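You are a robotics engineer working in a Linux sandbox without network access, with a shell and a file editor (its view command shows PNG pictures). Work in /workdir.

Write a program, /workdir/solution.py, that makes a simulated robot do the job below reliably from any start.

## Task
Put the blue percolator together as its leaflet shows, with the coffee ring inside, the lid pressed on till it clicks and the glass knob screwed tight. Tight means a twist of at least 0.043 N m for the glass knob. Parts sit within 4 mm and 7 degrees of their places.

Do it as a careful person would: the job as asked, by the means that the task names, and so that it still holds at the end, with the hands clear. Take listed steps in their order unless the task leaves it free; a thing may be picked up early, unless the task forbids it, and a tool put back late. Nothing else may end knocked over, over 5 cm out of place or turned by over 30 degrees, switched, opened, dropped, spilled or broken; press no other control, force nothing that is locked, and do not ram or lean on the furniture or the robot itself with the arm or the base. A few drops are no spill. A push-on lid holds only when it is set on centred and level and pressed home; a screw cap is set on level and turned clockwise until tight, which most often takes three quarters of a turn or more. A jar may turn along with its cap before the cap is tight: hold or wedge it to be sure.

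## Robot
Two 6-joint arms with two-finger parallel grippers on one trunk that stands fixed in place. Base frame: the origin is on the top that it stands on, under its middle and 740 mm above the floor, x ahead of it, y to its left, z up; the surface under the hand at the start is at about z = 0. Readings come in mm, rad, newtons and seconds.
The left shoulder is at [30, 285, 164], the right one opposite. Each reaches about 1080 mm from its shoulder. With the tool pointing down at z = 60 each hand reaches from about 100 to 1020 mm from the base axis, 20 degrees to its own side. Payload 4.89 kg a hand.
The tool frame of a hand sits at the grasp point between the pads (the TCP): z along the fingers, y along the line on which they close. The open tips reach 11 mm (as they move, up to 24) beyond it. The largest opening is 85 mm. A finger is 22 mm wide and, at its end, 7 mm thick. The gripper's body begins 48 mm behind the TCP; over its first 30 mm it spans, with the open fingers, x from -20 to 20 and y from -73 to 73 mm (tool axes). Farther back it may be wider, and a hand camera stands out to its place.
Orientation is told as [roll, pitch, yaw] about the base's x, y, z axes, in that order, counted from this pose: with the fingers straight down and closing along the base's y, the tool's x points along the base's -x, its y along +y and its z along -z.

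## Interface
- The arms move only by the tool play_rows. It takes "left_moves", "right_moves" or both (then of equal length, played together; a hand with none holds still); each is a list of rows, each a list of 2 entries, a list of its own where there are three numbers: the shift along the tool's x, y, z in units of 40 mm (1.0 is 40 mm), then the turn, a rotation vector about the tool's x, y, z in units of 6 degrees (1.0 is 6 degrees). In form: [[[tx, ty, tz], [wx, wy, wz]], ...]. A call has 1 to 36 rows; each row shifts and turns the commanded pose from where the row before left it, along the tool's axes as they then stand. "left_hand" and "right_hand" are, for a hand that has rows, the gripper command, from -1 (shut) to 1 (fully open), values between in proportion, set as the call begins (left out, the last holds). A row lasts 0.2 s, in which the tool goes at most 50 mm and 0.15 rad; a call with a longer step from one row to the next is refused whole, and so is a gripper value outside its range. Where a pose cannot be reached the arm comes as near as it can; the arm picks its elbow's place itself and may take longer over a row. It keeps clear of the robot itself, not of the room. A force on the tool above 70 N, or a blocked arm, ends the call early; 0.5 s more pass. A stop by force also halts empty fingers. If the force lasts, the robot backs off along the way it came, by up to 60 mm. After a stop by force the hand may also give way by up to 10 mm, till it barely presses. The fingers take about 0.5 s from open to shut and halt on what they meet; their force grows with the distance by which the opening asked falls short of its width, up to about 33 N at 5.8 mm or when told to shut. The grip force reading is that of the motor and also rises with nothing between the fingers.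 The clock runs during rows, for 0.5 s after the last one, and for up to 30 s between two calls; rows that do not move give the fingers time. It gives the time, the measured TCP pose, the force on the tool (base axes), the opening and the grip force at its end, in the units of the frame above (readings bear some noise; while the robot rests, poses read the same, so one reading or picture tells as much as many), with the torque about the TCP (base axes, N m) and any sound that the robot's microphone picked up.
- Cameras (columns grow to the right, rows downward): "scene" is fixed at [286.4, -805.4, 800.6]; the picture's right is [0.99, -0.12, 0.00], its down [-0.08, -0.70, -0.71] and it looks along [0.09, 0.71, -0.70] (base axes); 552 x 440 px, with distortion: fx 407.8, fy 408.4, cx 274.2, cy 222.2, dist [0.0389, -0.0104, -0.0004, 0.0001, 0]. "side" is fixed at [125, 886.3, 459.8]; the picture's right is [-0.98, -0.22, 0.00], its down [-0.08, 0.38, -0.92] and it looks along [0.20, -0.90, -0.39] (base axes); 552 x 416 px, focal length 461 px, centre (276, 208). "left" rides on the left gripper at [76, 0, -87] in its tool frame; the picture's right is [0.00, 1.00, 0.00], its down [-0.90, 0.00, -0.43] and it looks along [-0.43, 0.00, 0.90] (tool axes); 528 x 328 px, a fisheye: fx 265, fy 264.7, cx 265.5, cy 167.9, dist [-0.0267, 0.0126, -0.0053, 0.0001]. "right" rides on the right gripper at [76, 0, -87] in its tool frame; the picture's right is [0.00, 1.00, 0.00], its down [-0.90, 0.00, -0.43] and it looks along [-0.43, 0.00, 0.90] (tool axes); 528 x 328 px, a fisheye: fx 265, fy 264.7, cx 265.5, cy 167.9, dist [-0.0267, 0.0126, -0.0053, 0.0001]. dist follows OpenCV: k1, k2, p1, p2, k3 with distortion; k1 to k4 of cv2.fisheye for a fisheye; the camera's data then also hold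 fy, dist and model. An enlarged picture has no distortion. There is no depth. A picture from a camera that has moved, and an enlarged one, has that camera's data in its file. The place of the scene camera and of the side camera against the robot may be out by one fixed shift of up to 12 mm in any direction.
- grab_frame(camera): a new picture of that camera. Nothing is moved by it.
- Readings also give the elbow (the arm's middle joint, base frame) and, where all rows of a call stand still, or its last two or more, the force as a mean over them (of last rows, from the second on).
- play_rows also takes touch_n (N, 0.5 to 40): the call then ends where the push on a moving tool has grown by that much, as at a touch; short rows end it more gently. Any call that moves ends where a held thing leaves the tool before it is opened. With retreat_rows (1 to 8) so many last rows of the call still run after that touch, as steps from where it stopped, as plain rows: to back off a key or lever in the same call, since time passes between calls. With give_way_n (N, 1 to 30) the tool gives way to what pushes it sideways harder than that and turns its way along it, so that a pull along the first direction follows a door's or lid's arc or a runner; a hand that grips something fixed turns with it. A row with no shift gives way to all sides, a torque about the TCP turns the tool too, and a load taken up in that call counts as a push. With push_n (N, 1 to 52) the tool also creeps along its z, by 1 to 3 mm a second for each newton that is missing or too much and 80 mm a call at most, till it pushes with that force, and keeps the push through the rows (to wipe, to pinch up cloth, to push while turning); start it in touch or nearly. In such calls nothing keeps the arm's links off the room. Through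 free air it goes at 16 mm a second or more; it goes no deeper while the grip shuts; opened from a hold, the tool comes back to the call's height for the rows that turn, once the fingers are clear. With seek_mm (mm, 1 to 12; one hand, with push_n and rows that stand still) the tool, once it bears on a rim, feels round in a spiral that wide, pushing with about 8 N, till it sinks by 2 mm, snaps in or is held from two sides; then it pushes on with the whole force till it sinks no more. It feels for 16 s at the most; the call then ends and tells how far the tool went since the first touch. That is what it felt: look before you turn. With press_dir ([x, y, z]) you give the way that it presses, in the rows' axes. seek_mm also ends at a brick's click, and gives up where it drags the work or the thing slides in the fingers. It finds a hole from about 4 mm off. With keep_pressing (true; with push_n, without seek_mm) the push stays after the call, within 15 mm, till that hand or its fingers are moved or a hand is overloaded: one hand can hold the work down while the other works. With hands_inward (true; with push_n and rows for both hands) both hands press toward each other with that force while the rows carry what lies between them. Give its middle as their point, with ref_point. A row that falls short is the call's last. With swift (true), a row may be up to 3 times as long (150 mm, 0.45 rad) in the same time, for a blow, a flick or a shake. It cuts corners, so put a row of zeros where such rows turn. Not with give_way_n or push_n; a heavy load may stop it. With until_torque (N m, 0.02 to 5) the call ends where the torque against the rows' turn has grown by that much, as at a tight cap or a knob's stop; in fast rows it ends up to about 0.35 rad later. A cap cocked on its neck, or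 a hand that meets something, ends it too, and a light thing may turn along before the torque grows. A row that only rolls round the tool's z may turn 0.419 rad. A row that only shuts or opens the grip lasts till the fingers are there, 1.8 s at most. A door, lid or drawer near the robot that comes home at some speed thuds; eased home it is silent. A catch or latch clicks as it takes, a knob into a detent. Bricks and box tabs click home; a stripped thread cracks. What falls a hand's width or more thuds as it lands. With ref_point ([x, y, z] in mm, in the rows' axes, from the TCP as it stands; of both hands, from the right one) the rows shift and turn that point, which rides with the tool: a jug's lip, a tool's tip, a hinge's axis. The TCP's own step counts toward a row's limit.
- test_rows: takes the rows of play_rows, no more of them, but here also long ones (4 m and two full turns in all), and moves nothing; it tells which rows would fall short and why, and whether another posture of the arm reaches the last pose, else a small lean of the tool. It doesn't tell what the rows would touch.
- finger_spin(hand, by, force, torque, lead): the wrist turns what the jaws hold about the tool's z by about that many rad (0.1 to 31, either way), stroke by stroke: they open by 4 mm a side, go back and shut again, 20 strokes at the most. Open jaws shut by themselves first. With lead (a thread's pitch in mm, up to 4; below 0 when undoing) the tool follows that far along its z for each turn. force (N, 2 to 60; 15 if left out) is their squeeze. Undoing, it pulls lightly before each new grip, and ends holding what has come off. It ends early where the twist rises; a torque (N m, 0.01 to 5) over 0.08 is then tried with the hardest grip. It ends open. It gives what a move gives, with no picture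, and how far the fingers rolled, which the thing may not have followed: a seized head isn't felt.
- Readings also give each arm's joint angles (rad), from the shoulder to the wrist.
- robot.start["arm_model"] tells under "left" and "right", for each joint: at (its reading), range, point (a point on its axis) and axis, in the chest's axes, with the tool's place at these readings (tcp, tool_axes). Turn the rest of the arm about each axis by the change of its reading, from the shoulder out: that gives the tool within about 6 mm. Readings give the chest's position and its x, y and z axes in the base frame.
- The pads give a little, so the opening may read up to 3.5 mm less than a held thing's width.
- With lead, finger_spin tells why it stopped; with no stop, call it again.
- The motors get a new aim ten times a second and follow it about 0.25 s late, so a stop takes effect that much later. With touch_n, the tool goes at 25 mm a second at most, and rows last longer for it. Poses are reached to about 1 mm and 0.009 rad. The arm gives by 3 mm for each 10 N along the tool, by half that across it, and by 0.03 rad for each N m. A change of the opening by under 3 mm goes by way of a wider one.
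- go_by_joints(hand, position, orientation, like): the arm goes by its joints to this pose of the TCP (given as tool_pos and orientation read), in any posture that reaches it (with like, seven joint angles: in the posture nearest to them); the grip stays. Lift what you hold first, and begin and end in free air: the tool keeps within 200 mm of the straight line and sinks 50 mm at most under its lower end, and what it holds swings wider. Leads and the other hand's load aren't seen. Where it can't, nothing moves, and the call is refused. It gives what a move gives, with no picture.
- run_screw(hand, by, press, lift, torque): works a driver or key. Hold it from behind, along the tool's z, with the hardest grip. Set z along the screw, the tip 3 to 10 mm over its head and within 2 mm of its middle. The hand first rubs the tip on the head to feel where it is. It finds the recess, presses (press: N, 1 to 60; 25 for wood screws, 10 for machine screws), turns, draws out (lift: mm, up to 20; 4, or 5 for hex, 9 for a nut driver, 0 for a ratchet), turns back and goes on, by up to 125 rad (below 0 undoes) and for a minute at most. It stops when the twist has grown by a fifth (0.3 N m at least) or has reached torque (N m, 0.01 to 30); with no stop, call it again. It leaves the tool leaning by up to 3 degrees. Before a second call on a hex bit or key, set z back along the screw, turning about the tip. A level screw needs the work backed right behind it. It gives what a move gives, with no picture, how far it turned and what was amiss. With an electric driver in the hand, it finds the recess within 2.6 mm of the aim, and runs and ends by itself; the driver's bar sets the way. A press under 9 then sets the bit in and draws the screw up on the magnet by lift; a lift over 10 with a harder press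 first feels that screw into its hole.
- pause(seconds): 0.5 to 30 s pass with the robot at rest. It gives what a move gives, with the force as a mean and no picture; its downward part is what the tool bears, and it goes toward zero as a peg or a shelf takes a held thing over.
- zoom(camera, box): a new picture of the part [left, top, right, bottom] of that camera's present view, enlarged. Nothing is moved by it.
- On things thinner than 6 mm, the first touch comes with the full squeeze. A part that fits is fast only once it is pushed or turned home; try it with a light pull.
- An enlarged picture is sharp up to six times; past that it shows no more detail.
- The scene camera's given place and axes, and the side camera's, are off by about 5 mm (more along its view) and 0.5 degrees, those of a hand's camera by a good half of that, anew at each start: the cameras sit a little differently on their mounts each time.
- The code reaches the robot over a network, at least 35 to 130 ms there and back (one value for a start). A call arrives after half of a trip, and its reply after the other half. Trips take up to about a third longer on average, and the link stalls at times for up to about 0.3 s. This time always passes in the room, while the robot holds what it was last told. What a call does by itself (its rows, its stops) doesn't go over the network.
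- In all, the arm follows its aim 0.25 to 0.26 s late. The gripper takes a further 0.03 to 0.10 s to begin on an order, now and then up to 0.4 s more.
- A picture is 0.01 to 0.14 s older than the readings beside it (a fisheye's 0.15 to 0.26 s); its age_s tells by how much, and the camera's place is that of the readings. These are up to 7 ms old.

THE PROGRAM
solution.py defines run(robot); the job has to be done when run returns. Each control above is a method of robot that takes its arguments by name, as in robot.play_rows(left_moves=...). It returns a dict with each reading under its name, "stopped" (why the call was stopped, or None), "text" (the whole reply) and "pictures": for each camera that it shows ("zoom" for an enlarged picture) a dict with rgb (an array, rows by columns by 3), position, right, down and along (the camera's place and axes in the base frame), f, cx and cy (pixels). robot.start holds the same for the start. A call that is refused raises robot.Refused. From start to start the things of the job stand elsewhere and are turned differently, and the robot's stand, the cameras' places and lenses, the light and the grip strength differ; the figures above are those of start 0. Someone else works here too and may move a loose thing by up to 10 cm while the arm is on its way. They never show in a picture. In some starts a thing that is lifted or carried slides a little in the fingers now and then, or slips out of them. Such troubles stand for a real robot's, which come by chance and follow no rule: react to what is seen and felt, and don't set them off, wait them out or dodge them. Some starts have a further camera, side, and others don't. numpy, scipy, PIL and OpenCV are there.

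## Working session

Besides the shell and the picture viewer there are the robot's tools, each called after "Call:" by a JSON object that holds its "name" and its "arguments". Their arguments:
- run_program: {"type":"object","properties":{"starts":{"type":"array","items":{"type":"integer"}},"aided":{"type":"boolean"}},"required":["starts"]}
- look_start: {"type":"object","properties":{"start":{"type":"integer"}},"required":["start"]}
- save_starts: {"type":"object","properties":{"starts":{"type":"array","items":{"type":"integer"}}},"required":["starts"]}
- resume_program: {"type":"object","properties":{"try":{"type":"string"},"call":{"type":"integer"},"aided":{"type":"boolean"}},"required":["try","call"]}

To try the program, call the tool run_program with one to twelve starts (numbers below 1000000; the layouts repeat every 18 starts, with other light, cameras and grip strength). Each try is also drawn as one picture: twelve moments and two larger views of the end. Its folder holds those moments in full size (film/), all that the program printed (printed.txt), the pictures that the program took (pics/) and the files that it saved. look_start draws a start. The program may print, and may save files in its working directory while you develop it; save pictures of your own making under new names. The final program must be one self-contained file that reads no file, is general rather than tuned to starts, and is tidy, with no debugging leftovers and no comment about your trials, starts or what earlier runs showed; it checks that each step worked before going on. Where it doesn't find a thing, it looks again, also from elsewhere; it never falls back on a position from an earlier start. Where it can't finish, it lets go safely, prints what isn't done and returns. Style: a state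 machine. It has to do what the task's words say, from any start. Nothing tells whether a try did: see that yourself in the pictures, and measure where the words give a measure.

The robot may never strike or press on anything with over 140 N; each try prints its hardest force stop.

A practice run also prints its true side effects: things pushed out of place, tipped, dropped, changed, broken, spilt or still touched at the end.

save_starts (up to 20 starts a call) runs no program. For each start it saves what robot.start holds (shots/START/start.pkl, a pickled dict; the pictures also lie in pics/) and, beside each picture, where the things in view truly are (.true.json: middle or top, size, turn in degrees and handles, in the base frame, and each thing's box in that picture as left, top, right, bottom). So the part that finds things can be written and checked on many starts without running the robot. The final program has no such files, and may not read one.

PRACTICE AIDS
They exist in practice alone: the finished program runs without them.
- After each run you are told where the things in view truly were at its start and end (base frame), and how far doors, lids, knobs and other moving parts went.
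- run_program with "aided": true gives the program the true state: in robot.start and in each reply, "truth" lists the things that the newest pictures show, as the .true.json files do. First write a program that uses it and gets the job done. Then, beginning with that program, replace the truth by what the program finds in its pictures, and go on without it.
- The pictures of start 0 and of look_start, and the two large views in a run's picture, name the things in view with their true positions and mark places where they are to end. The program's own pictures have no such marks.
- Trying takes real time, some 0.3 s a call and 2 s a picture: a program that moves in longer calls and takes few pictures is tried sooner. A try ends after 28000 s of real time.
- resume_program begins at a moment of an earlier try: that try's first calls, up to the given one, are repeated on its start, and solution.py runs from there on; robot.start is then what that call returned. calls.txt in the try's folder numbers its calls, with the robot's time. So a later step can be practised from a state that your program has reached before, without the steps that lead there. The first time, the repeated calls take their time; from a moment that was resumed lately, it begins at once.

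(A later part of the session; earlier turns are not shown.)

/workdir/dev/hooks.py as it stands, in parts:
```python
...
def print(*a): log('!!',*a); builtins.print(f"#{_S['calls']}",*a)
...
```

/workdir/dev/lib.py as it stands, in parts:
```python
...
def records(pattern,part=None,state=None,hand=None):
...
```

Call:
{"name": "run_program", "arguments": {"starts": [36,43,47,48], "aided": true}}

```text
start 36: the program ran to its end; ended at 598 s after 379 calls; force stops 0; side effects: none; picture: runs/020_start36/film.png
truly, at the start (base frame, mm): enamel percolator pot middle [411.0, -202.0, 73.0], turned -178.0 degrees; pump stem middle [212.0, 64.0, 80.0], turned 154.0 degrees; basket spring middle [320.0, 429.0, 8.0], turned 142.0 degrees; coffee basket middle [353.0, -59.0, 23.0], turned -22.0 degrees; coffee filter ring middle [403.0, 212.0, 13.0], turned -110.0 degrees; spreader plate middle [216.0, -85.0, 9.0], turned 114.0 degrees; percolator lid middle [353.0, -435.0, 18.0], turned -64.0 degrees; glass knob middle [117.0, -252.0, 18.0], turned -83.0 degrees; percolator leaflet middle [633.0, 45.0, 133.0], turned -92.0 degrees
truly, at the end (base frame, mm): enamel percolator pot middle [410.0, -203.0, 73.0], turned 180.0 degrees; pump stem middle [423.0, -204.0, 84.0], turned -179.0 degrees; coffee basket middle [424.0, -204.0, 107.0], turned 20.0 degrees; coffee filter ring middle [425.0, -202.0, 101.0], turned -48.0 degrees; spreader plate middle [424.0, -204.0, 139.0], turned -144.0 degrees; percolator lid middle [424.0, -204.0, 155.0], turned -21.0 degrees; glass knob middle [424.0, -204.0, 184.0], turned -99.0 degrees; red knob middle [270.0, 760.0, 14.0], turned -155.0 degrees; red knob middle [355.0, 760.0, 14.0], turned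 -40.0 degrees; percolator leaflet middle [633.0, 45.0, 133.0], turned -92.0 degrees; burner cap middle [440.0, 760.0, 8.0], turned -90.0 degrees; small grate middle [270.0, 890.0, 21.0], turned -92.0 degrees
#141 coffee ring, carry: it sits askew in the fingers
#197 spreader plate, align: it sits askew in the fingers
calls 379 pics 82 real 1145

start 43: the program ran to its end; ended at 430 s after 299 calls; force stops 0; side effects: none; picture: runs/020_start43/film.png
truly, at the start (base frame, mm): enamel percolator pot middle [306.0, -114.0, 73.0], turned -9.0 degrees; pump stem middle [104.0, 106.0, 80.0], turned -99.0 degrees; basket spring middle [312.0, 0.0, 8.0], turned 58.0 degrees; coffee basket middle [93.0, 248.0, 23.0], turned -105.0 degrees; coffee filter ring middle [279.0, 83.0, 13.0], turned 138.0 degrees; spreader plate middle [-22.0, -243.0, 9.0], turned -54.0 degrees; percolator lid middle [218.0, -448.0, 18.0], turned -63.0 degrees; glass knob middle [200.0, -289.0, 18.0], turned -99.0 degrees; percolator leaflet middle [534.0, -101.0, 133.0], turned -87.0 degrees
truly, at the end (base frame, mm): enamel percolator pot middle [305.0, -115.0, 73.0], turned -9.0 degrees; pump stem middle [290.0, -114.0, 84.0], turned -98.0 degrees; basket spring middle [289.0, -114.0, 77.0], turned 30.0 degrees; coffee basket middle [289.0, -114.0, 107.0], turned -111.0 degrees; coffee filter ring middle [290.0, -114.0, 101.0], turned 139.0 degrees; spreader plate middle [289.0, -114.0, 139.0], turned -113.0 degrees; percolator lid middle [216.0, -447.0, 18.0], turned -63.0 degrees; glass knob middle [200.0, -289.0, 18.0], turned -99.0 degrees; red knob middle [255.0, 760.0, 14.0], turned -40.0 degrees; burner cap middle [340.0, 760.0, 8.0], turned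 -90.0 degrees; red knob middle [170.0, 760.0, 14.0], turned -155.0 degrees; small grate middle [340.0, 890.0, 21.0], turned -88.0 degrees; small grate middle [170.0, 890.0, 21.0], turned -92.0 degrees
#212 lid, align: the pot isn't where it was
#220 lid, align: the pot isn't where it was
#228 lid, align: the pot isn't where it was
#236 lid, align: the pot isn't where it was
#244 lid, align: the pot isn't where it was
#252 lid, align: the pot isn't where it was
#260 lid, align: the pot isn't where it was
#268 lid, align: the pot isn't where it was
#276 lid, align: the pot isn't where it was
#284 lid, align: the pot isn't where it was
#292 lid, align: the pot isn't where it was
#292 Not done: lid, glass knob. The lid: the pot isn't where it was.
calls 299 pics 99 real 837

start 47: the program ran to its end; ended at 444 s after 287 calls; force stops 0; side effects: none; picture: runs/020_start47/film.png
truly, at the start (base frame, mm): enamel percolator pot middle [390.0, -158.0, 73.0], turned -69.0 degrees; pump stem middle [334.0, 363.0, 80.0], turned -112.0 degrees; basket spring middle [298.0, 441.0, 8.0], turned 78.0 degrees; coffee basket middle [465.0, 226.0, 23.0], turned 164.0 degrees; coffee filter ring middle [353.0, 564.0, 13.0], turned -93.0 degrees; spreader plate middle [275.0, 57.0, 9.0], turned 129.0 degrees; percolator lid middle [196.0, -227.0, 18.0], turned -37.0 degrees; glass knob middle [211.0, -356.0, 18.0], turned 89.0 degrees; percolator leaflet middle [643.0, 182.0, 133.0], turned -89.0 degrees
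truly, at the end (base frame, mm): enamel percolator pot middle [391.0, -156.0, 73.0], turned -69.0 degrees; pump stem middle [386.0, -141.0, 84.0], turned -170.0 degrees; basket spring middle [386.0, -140.0, 77.0], turned 24.0 degrees; coffee basket middle [386.0, -141.0, 107.0], turned 119.0 degrees; coffee filter ring middle [387.0, -140.0, 101.0], turned -164.0 degrees; spreader plate middle [386.0, -141.0, 139.0], turned 128.0 degrees; percolator lid middle [196.0, -227.0, 18.0], turned -37.0 degrees; glass knob middle [211.0, -356.0, 18.0], turned 89.0 degrees; red knob middle [270.0, 860.0, 14.0], turned -155.0 degrees; red knob middle [355.0, 860.0, 14.0], turned -40.0 degrees
#180 lid, calibrate: the pot isn't where it was
#193 lid, calibrate: the pot isn't where it was
#200 lid, calibrate: the pot isn't where it was
#207 lid, calibrate: the pot isn't where it was
#220 lid, calibrate: the pot isn't where it was
#227 lid, calibrate: the pot isn't where it was
#242 lid, calibrate: the pot isn't where it was
#257 lid, calibrate: the pot isn't where it was
#264 lid, calibrate: the pot isn't where it was
#277 lid, calibrate: the pot isn't where it was
#284 lid, calibrate: the pot isn't where it was
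#284 Not done: lid, glass knob. The lid: the pot isn't where it was.
calls 287 pics 96 real 776

start 48: the program ran to its end; ended at 516 s after 308 calls; force stops 0; side effects: none; picture: runs/020_start48/film.png
truly, at the start (base frame, mm): enamel percolator pot middle [339.0, -77.0, 73.0], turned 99.0 degrees; pump stem middle [199.0, 155.0, 80.0], turned 147.0 degrees; basket spring middle [452.0, 189.0, 8.0], turned 9.0 degrees; coffee basket middle [365.0, 106.0, 23.0], turned 103.0 degrees; coffee filter ring middle [311.0, 397.0, 13.0], turned 154.0 degrees; spreader plate middle [158.0, -6.0, 9.0], turned -128.0 degrees; percolator lid middle [372.0, -270.0, 18.0], turned -11.0 degrees; glass knob middle [118.0, -312.0, 18.0], turned 62.0 degrees; percolator leaflet middle [649.0, -25.0, 133.0], turned -90.0 degrees
truly, at the end (base frame, mm): enamel percolator pot middle [338.0, -76.0, 73.0], turned 100.0 degrees; pump stem middle [340.0, -89.0, 84.0], turned 130.0 degrees; basket spring middle [340.0, -89.0, 77.0], turned -38.0 degrees; coffee basket middle [341.0, -88.0, 107.0], turned 82.0 degrees; coffee filter ring middle [342.0, -89.0, 101.0], turned 88.0 degrees; spreader plate middle [341.0, -88.0, 139.0], turned -112.0 degrees; percolator lid middle [340.0, -90.0, 156.0], turned 10.0 degrees; glass knob middle [340.0, -90.0, 185.0], turned 43.0 degrees; percolator leaflet middle [649.0, -25.0, 133.0], turned -90.0 degrees; red knob middle [270.0, 760.0, 14.0], turned -155.0 degrees; red knob middle [355.0, 760.0, 14.0], turned -40.0 degrees; burner cap middle [440.0, 760.0, 8.0], turned -90.0 degrees; small grate middle [270.0, 890.0, 21.0], turned -92.0 degrees
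calls 308 pics 74 real 944
```

```bash
cd /workdir && sed -n '/press lid/,$p' runs/020_start48/log.txt | cut -c1-150; echo ----; grep -A6 "press lid" runs/020_start36/log.txt | cut -c1-150;  echo ----; grep -B3 "^!!" runs/020_start36/log.txt | cut -c1-150; echo ---; grep -B4 -m2 "^!!" runs/020_start43/log.txt | cut -c1-150; echo ---; grep -B6 -m2 "^!!" runs/020_start47/log.txt | cut -c1-150
```

```text
#214 t=347 press lid
   #217 fit lid q=0.77 moved=[0.0, 0.1, 0.0] tilt=0.0 err=[-0.5, 0.3, -1.0] true tilt 0
   #220 p=[340.6, -89.5, 184.9] F=[1.0, 1.5, 0.3] Tz=0.02 w=59.3 None 
#224 t=360 verify lid
   #226 fit lid q=0.80 moved=[-0.4, 1.6, 0.0] tilt=0.0 err=[-0.6, 1.0, -1.0] true tilt 0
#226 t=361 choose glass knob
   test_rows: right hand would fall short: row 8, 9 (row 8: the arm would meet the robot's body; short by 27.0 mm and 0.0 rad; another
   test_rows: right hand would fall short: row 7, 8 (row 7: the arm would meet the robot's body; short by 55.0 mm and 0.0 rad; another
    right lean 40 roll 0.6
#230 t=368 find glass knob
   #231 fit glass knob q=0.52 moved=[0.9, 0.9, 0.0] tilt=0.0 err=[-1.1, -1.1, 0.0] true tilt 0
#231 t=368 approach glass knob
   #233 fit glass knob q=0.50 moved=[-0.0, 0.3, 0.0] tilt=0.0 err=[-1.2, -0.8, 0.0] true tilt 0
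#235 t=374 grasp glass knob
   #236 p=[119.4, -303.2, 38.3] F=[0.1, -0.3, -0.4] Tz=0.0 w=58.3 None 
#238 t=379 carry glass knob
   #241 fit glass knob in hand q=0.72 moved=[-0.7, -0.1, -0.9] tilt=0.3 err=[-0.8, -0.9, -0.7] true tilt 0
   #242 fit lid q=0.68 moved=[-1.4, -3.4, 0.0] tilt=0.0 err=[-2.0, -2.4, -1.0] true tilt 0
#242 t=385 align glass knob
   #244 fit glass knob in hand q=0.78 moved=[0.2, 0.1, -0.1] tilt=0.3 err=[-0.6, -0.6, -1.4] true tilt 0
   #245 fit lid q=0.84 moved=[0.8, 1.6, 0.0] tilt=0.0 err=[-1.2, -0.9, -1.0] true tilt 0
#247 t=392 insert glass knob
   #248 p=[342.2, -83.1, 212.1] F=[-0.3, 0.4, -3.9] Tz=0.02 w=33.3 row 4 (right hand): TOUCH as was asked; the comman 
#250 t=397 verify glass knob
   #252 fit glass knob q=0.89 moved=[0.3, -0.1, 0.0] tilt=0.0 err=[-0.7, -0.5, -2.0] true tilt 0
#252 t=399 screw glass knob
   #255 fit lid q=0.79 moved=[0.1, 1.3, 0.0] tilt=0.0 err=[-0.9, -0.1, -1.0] true tilt 0
   #259 p=[338.9, -91.1, 206.7] F=[-0.2, -0.9, -0.4] Tz=0.02 w=57.3 None 
   #261 p=[340.1, -90.2, 206.7] F=[1.7, -1.4, 9.5] Tz=0.01 w=33.1 None 
   #262 p=[340.7, -90.9, 205.3] F=[1.4, -2.2, 10.2] Tz=0.05 w=33.1 None 
   #263 p=[339.8, -91.2, 204.4] F=[-0.1, -4.1, 8.9] Tz=0.02 w=33.1 None 
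   #264 p=[339.8, -90.7, 204.5] F=[-3.3, -5.6, 13.1] Tz=0.05 w=33.1 None 
   #270 fit lid q=0.73 moved=[-0.2, 0.8, 0.0] tilt=0.0 err=[-1.1, -0.4, -1.0] true tilt 0
   #274 p=[338.9, -90.3, 204.9] F=[-0.3, -1.0, -0.1] Tz=-0.01 w=56.8 None 
   #275 p=[338.8, -90.3, 205.6] F=[-1.1, 0.3, 3.1] Tz=0.01 w=33.4 None pop
   #276 p=[339.5, -89.8, 204.5] F=[0.2, 0.3, 11.6] Tz=-0.03 w=33.4 None 
   #277 p=[340.5, -90.5, 203.9] F=[4.6, -0.6, 11.3] Tz=0.0 w=33.4 None 
   #278 p=[339.4, -91.1, 203.0] F=[1.2, -0.9, 10.0] Tz=0.03 w=33.4 None 
   #279 p=[339.1, -91.0, 202.9] F=[0.8, -1.5, 11.0] Tz=0.01 w=33.4 None 
   #285 fit lid q=0.76 moved=[-0.2, 0.8, 0.0] tilt=0.0 err=[-1.3, 0.5, -1.0] true tilt 0
   #289 p=[338.4, -89.0, 202.6] F=[0.5, -0.7, 0.1] Tz=0.04 w=57.9 None 
   #291 p=[339.2, -88.7, 202.1] F=[1.1, 0.0, 8.5] Tz=0.03 w=33.5 None 
   #292 p=[340.6, -89.3, 201.8] F=[1.1, -0.5, 1.1] Tz=0.01 w=33.5 row 12 (right hand): the torque grew by the amount 
   #297 fit lid q=0.74 moved=[-0.2, -0.2, 0.0] tilt=0.0 err=[-1.6, 0.2, -1.0] true tilt 0
   #300 p=[337.9, -90.3, 201.4] F=[-0.2, 0.0, 0.0] Tz=-0.01 w=57.7 None 
   #302 p=[338.4, -89.8, 201.7] F=[-0.4, -0.5, 1.2] Tz=-0.03 w=33.7 row 7 (right hand): the torque grew by the amount  
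    turned 12.93
#304 t=510 verify glass knob
   #306 fit glass knob q=0.56 moved=[0.1, 0.2, 0.0] tilt=0.0 err=[-1.5, 0.4, -2.0] true tilt 0
#306 t=512 finish glass knob
----
#287 t=435 press lid
   #290 fit lid q=0.69 moved=[-0.1, 0.1, 0.0] tilt=0.0 err=[-0.3, 0.2, -1.0] true tilt 0
   #293 p=[424.7, -205.5, 184.9] F=[-0.1, 1.2, 1.2] Tz=0.02 w=58.1 None 
   #295 p=[424.8, -205.5, 184.5] F=[0.9, -0.3, 0.7] Tz=-0.04 w=34.9 row 11 (right hand): TOUCH as was asked; the comma snap
#298 t=451 verify lid
   #300 fit lid q=0.80 moved=[0.0, -0.5, 0.0] tilt=0.0 err=[-0.8, -0.2, 0.0] true tilt 0
#300 t=452 choose glass knob
----
   #136 p=[404.5, 210.9, 23.2] F=[-0.3, 0.6, -0.4] Tz=0.04 w=85.2 None 
#138 t=219 carry coffee ring
   #141 fit coffee ring in hand q=0.27 NO moved=[2.8, -1.0, -11.1] tilt=0.1 err=[3.8, -0.6, -11.4] true tilt 0
!! coffee ring, carry: it sits askew in the fingers
--
   #195 fit basket q=0.78 moved=[-0.1, -0.4, 0.0] tilt=0.0 err=[-0.2, -0.7, 0.0] true tilt 0
#195 t=301 align spreader plate
   #197 fit spreader plate in hand q=0.32 NO moved=[-0.1, -0.6, 0.1] tilt=0.2 err=[4.8, -0.8, -5.3] true tilt 0
!! spreader plate, align: it sits askew in the fingers
---
   #209 fit pot q=0.77 moved=[-0.1, -0.5, 0.0] tilt=0.0 err=[-0.9, -0.8, 0.0] true tilt 0
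#209 t=330 align lid
   #211 fit lid in hand q=0.77 moved=[0.1, -0.1, -0.4] tilt=0.2 err=[0.1, 0.4, 0.1] true tilt 0
   #212 fit pot q=0.00 NO moved=[0.0, 0.0, 0.0] tilt=0.0 err=[-0.9, -0.8, 0.0] true tilt 0
!! lid, align: the pot isn't where it was
--
   #217 fit pot q=0.78 moved=[0.2, 0.2, 0.0] tilt=0.0 err=[-0.8, -0.6, 0.0] true tilt 0
#217 t=338 align lid
   #219 fit lid in hand q=0.76 moved=[-0.2, 0.2, 0.0] tilt=0.1 err=[-0.6, -0.0, 0.1] true tilt 0
   #220 fit pot q=0.00 NO moved=[0.0, 0.0, 0.0] tilt=0.0 err=[-0.8, -0.6, 0.0] true tilt 0
!! lid, align: the pot isn't where it was
---
#167 t=285 choose lid
#169 t=295 calibrate lid
   #172 fit pot q=0.44 moved=[-1.5, -0.6, 0.0] tilt=0.0 err=[-0.3, 0.2, 0.0] true tilt 0
   #175 fit pot q=0.47 moved=[-1.6, 1.4, 0.0] tilt=0.0 err=[-1.9, 1.6, 0.0] true tilt 0
   #178 fit pot q=0.40 NO moved=[3.2, -5.1, 0.0] tilt=0.0 err=[1.3, -3.5, 0.0] true tilt 0
   #180 fit pot q=0.41 NO moved=[-4.9, -3.2, 0.0] tilt=0.0 err=[1.2, -3.7, 0.0] true tilt 0
!! lid, calibrate: the pot isn't where it was
--
#182 t=312 choose lid
#182 t=312 calibrate lid
   #185 fit pot q=0.44 moved=[2.0, -1.0, 0.0] tilt=0.0 err=[0.1, 0.6, 0.0] true tilt 0
   #188 fit pot q=0.47 moved=[-2.4, 1.6, 0.0] tilt=0.0 err=[-2.2, 2.2, 0.0] true tilt 0
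   #191 fit pot q=0.40 NO moved=[3.2, -6.3, 0.0] tilt=0.0 err=[1.0, -4.0, 0.0] true tilt 0
   #193 fit pot q=0.41 NO moved=[-6.5, -4.1, 0.0] tilt=0.0 err=[1.2, -3.9, 0.0] true tilt 0
!! lid, calibrate: the pot isn't where it was
```

```bash
cd /workdir && sed -n '/grasp pump stem/,/choose coffee ring/p' runs/020_start43/log.txt | grep -v "^#" | cut -c1-150; cd dev; cat > t13.py <<'E'
from lib import *
from collections import defaultdict
Q=defaultdict(list)
for r in records(sys.argv[1]):
    if r['truth'] is not None and np.linalg.norm((r['place'][:3,3]-r['truth'])*[1,1,.5])>12: continue
    Q[r['state'],r['part'],r['hand']].append(r['q'])
for k in sorted(Q): print(k,len(Q[k]),np.round(sorted(Q[k])[:6],2),'med',np.median(Q[k]).round(2))
E
python3 t13.py '020*'
```

```text
   #50 p=[103.7, 104.7, 146.6] F=[0.2, -0.8, -0.1] Tz=0.02 w=31.8 None 
   #55 fit pump stem in hand q=0.84 moved=[-0.3, -0.4, -1.3] tilt=0.1 err=[0.6, -0.9, -1.5] true tilt 0
   #56 fit pot q=0.89 moved=[-0.7, 3.3, 0.0] tilt=0.0 err=[-1.1, -1.1, 0.0] true tilt 0
   #58 fit pump stem in hand q=0.82 moved=[-0.2, -0.0, 0.0] tilt=0.2 err=[-0.2, -1.5, -1.0] true tilt 0
   #59 fit pot q=0.76 moved=[0.2, -0.3, 0.0] tilt=0.0 err=[-0.9, -1.3, 0.0] true tilt 0
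   #64 p=[291.8, -113.7, 150.7] F=[0.0, -0.6, 1.0] Tz=-0.02 w=7.7 row 32 (left hand): TOUCH as was asked; the comman 
   #68 fit pump stem q=0.86 moved=[-0.2, -0.9, 0.0] tilt=0.0 err=[0.4, -0.8, 0.0] true tilt 0
    left lean 0 roll -0.3
   #71 fit spring q=0.62 moved=[0.6, 1.0, 0.0] tilt=0.0 err=[0.6, -1.0, 0.0] true tilt 0
   #73 fit spring q=0.57 moved=[0.1, -0.6, 0.0] tilt=0.0 err=[0.7, -1.6, 0.0] true tilt 0
   #76 p=[313.2, -1.6, 25.9] F=[0.3, 0.4, 0.3] Tz=-0.01 w=39.2 None 
   #81 fit spring in hand q=0.68 moved=[0.0, -0.0, -0.3] tilt=0.4 err=[0.0, -1.6, -0.2] true tilt 0
   #82 fit pot q=0.86 moved=[-0.1, -0.4, 0.0] tilt=0.0 err=[-1.1, -1.4, 0.0] true tilt 0
   #82 fit pump stem q=0.76 moved=[-0.3, 0.0, 0.0] tilt=0.0 err=[0.1, -1.2, 0.0] true tilt 0
   #84 fit spring in hand q=0.59 moved=[0.0, -0.0, -0.3] tilt=0.4 err=[0.8, -1.0, -1.1] true tilt 0
   #85 fit pot q=0.73 moved=[0.4, 0.1, 0.0] tilt=0.0 err=[-0.7, -1.4, 0.0] true tilt 0
   #88 p=[291.0, -114.2, 120.4] F=[-0.5, 0.2, 1.1] Tz=-0.04 w=14.2 None 
   #92 fit spring q=0.69 moved=[-0.5, 1.4, 0.0] tilt=0.0 err=[-0.4, -0.8, 0.0] true tilt 0
   test_rows: left hand would fall short: row 9, 10 (row 9: the arm would meet the robot's body; short by 15.0 mm and 0.0 rad; no clea
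   test_rows: left hand would fall short: row 9 (row 9: the arm would meet the robot's body; short by 75.0 mm and 0.0 rad; another pos
    left lean -10 roll 2.4
   #97 fit basket q=0.81 moved=[2.7, 1.2, 0.0] tilt=0.0 err=[-0.3, -0.8, 0.0] true tilt 0
   #99 fit basket q=0.77 moved=[0.3, 0.1, 0.0] tilt=0.0 err=[-0.0, -0.8, 0.0] true tilt 0
   #102 p=[92.8, 243.4, 51.1] F=[0.1, 0.2, -0.1] Tz=0.03 w=34.7 None 
   #107 fit basket in hand q=0.65 moved=[0.2, 0.1, -0.5] tilt=0.1 err=[0.8, -1.0, -0.5] true tilt 0
   #108 fit pot q=0.76 moved=[0.6, 0.3, 0.0] tilt=0.0 err=[-0.6, -1.1, 0.0] true tilt 0
   #108 fit pump stem q=0.76 moved=[-0.4, -0.1, 0.0] tilt=0.0 err=[0.2, -1.0, 0.0] true tilt 0
   #110 fit basket in hand q=0.70 moved=[-0.1, 0.0, -0.0] tilt=0.1 err=[0.2, -1.2, -0.9] true tilt 0
   #111 fit pot q=0.66 moved=[-0.4, 0.6, 0.0] tilt=0.0 err=[-1.0, -0.6, 0.0] true tilt 0
   #115 p=[290.5, -117.7, 136.2] F=[-0.5, 0.7, 0.4] Tz=0.0 w=13.9 row 20 (left hand): TOUCH as was asked; the comman 
   #119 fit basket q=0.81 moved=[-0.4, -0.4, 0.0] tilt=0.0 err=[-0.2, -1.4, 0.0] true tilt 0
('align', 'basket', True) 4 [0.64 0.67 0.7  0.7 ] med 0.68
('align', 'coffee ring', True) 4 [0.55 0.56 0.57 0.6 ] med 0.57
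('align', 'glass knob', True) 2 [0.68 0.78] med 0.73
('align', 'lid', False) 2 [0.84 0.86] med 0.85
('align', 'lid', True) 13 [0.75 0.75 0.75 0.76 0.76 0.76] med 0.77
('align', 'pot', False) 33 [0. 0. 0. 0. 0. 0.] med 0.6
('align', 'pump stem', True) 4 [0.66 0.72 0.72 0.82] med 0.72
('align', 'spreader plate', True) 5 [0.32 0.61 0.63 0.73 0.74] med 0.63
('align', 'spring', True) 4 [0.45 0.54 0.57 0.59] med 0.56
('approach', 'basket', False) 4 [0.64 0.69 0.74 0.77] med 0.72
('approach', 'coffee ring', False) 5 [0.52 0.53 0.55 0.56 0.61] med 0.55
('approach', 'glass knob', False) 2 [0.5 0.7] med 0.6
('approach', 'lid', False) 3 [0.78 0.79 0.86] med 0.79
('approach', 'pump stem', False) 4 [0.67 0.72 0.75 0.76] med 0.73
('approach', 'spreader plate', False) 5 [0.67 0.67 0.69 0.71 0.76] med 0.69
('approach', 'spring', False) 4 [0.5  0.57 0.59 0.6 ] med 0.58
('calibrate', 'pot', False) 78 [0.4  0.4  0.4  0.4  0.41 0.41] med 0.49
('carry', 'basket', False) 9 [0.73 0.74 0.78 0.79 0.8  0.82] med 0.8
('carry', 'basket', True) 4 [0.61 0.65 0.65 0.66] med 0.65
('carry', 'coffee ring', True) 5 [0.27 0.47 0.54 0.55 0.57] med 0.54
('carry', 'glass knob', True) 2 [0.64 0.72] med 0.68
('carry', 'lid', False) 2 [0.68 0.79] med 0.74
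('carry', 'lid', True) 13 [0.7  0.78 0.89 0.89 0.9  0.9 ] med 0.9
('carry', 'pot', False) 34 [0.74 0.75 0.75 0.75 0.75 0.76] med 0.78
('carry', 'pump stem', False) 8 [0.61 0.63 0.71 0.72 0.76 0.76] med 0.74
('carry', 'pump stem', True) 4 [0.64 0.73 0.77 0.84] med 0.75
('carry', 'spreader plate', True) 5 [0.34 0.63 0.68 0.72 0.75] med 0.68
('carry', 'spring', True) 4 [0.42 0.47 0.54 0.68] med 0.51
('find', 'basket', False) 4 [0.76 0.78 0.81 0.81] med 0.79
('find', 'coffee ring', False) 5 [0.6  0.61 0.61 0.62 0.69] med 0.61
('find', 'glass knob', False) 2 [0.52 0.66] med 0.59
('find', 'lid', False) 3 [0.82 0.84 0.84] med 0.84
('find', 'pump stem', False) 4 [0.71 0.72 0.76 0.78] med 0.74
('find', 'spreader plate', False) 5 [0.76 0.77 0.78 0.81 0.82] med 0.78
('find', 'spring', False) 4 [0.58 0.6  0.62 0.66] med 0.61
('press', 'lid', False) 2 [0.69 0.77] med 0.73
('screw', 'lid', False) 8 [0.73 0.74 0.76 0.78 0.79 0.79] med 0.79
('verify', 'basket', False) 4 [0.74 0.78 0.81 0.84] med 0.79
('verify', 'coffee ring', False) 4 [0.72 0.76 0.83 0.83] med 0.8
('verify', 'glass knob', False) 4 [0.56 0.67 0.74 0.89] med 0.7
('verify', 'lid', False) 4 [0.76 0.8  0.8  0.82] med 0.8
('verify', 'pump stem', False) 4 [0.8  0.84 0.86 0.86] med 0.85
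('verify', 'spreader plate', False) 4 [0.73 0.78 0.84 0.88] med 0.81
('verify', 'spring', False) 4 [0.67 0.69 0.7  0.72] med 0.7
```

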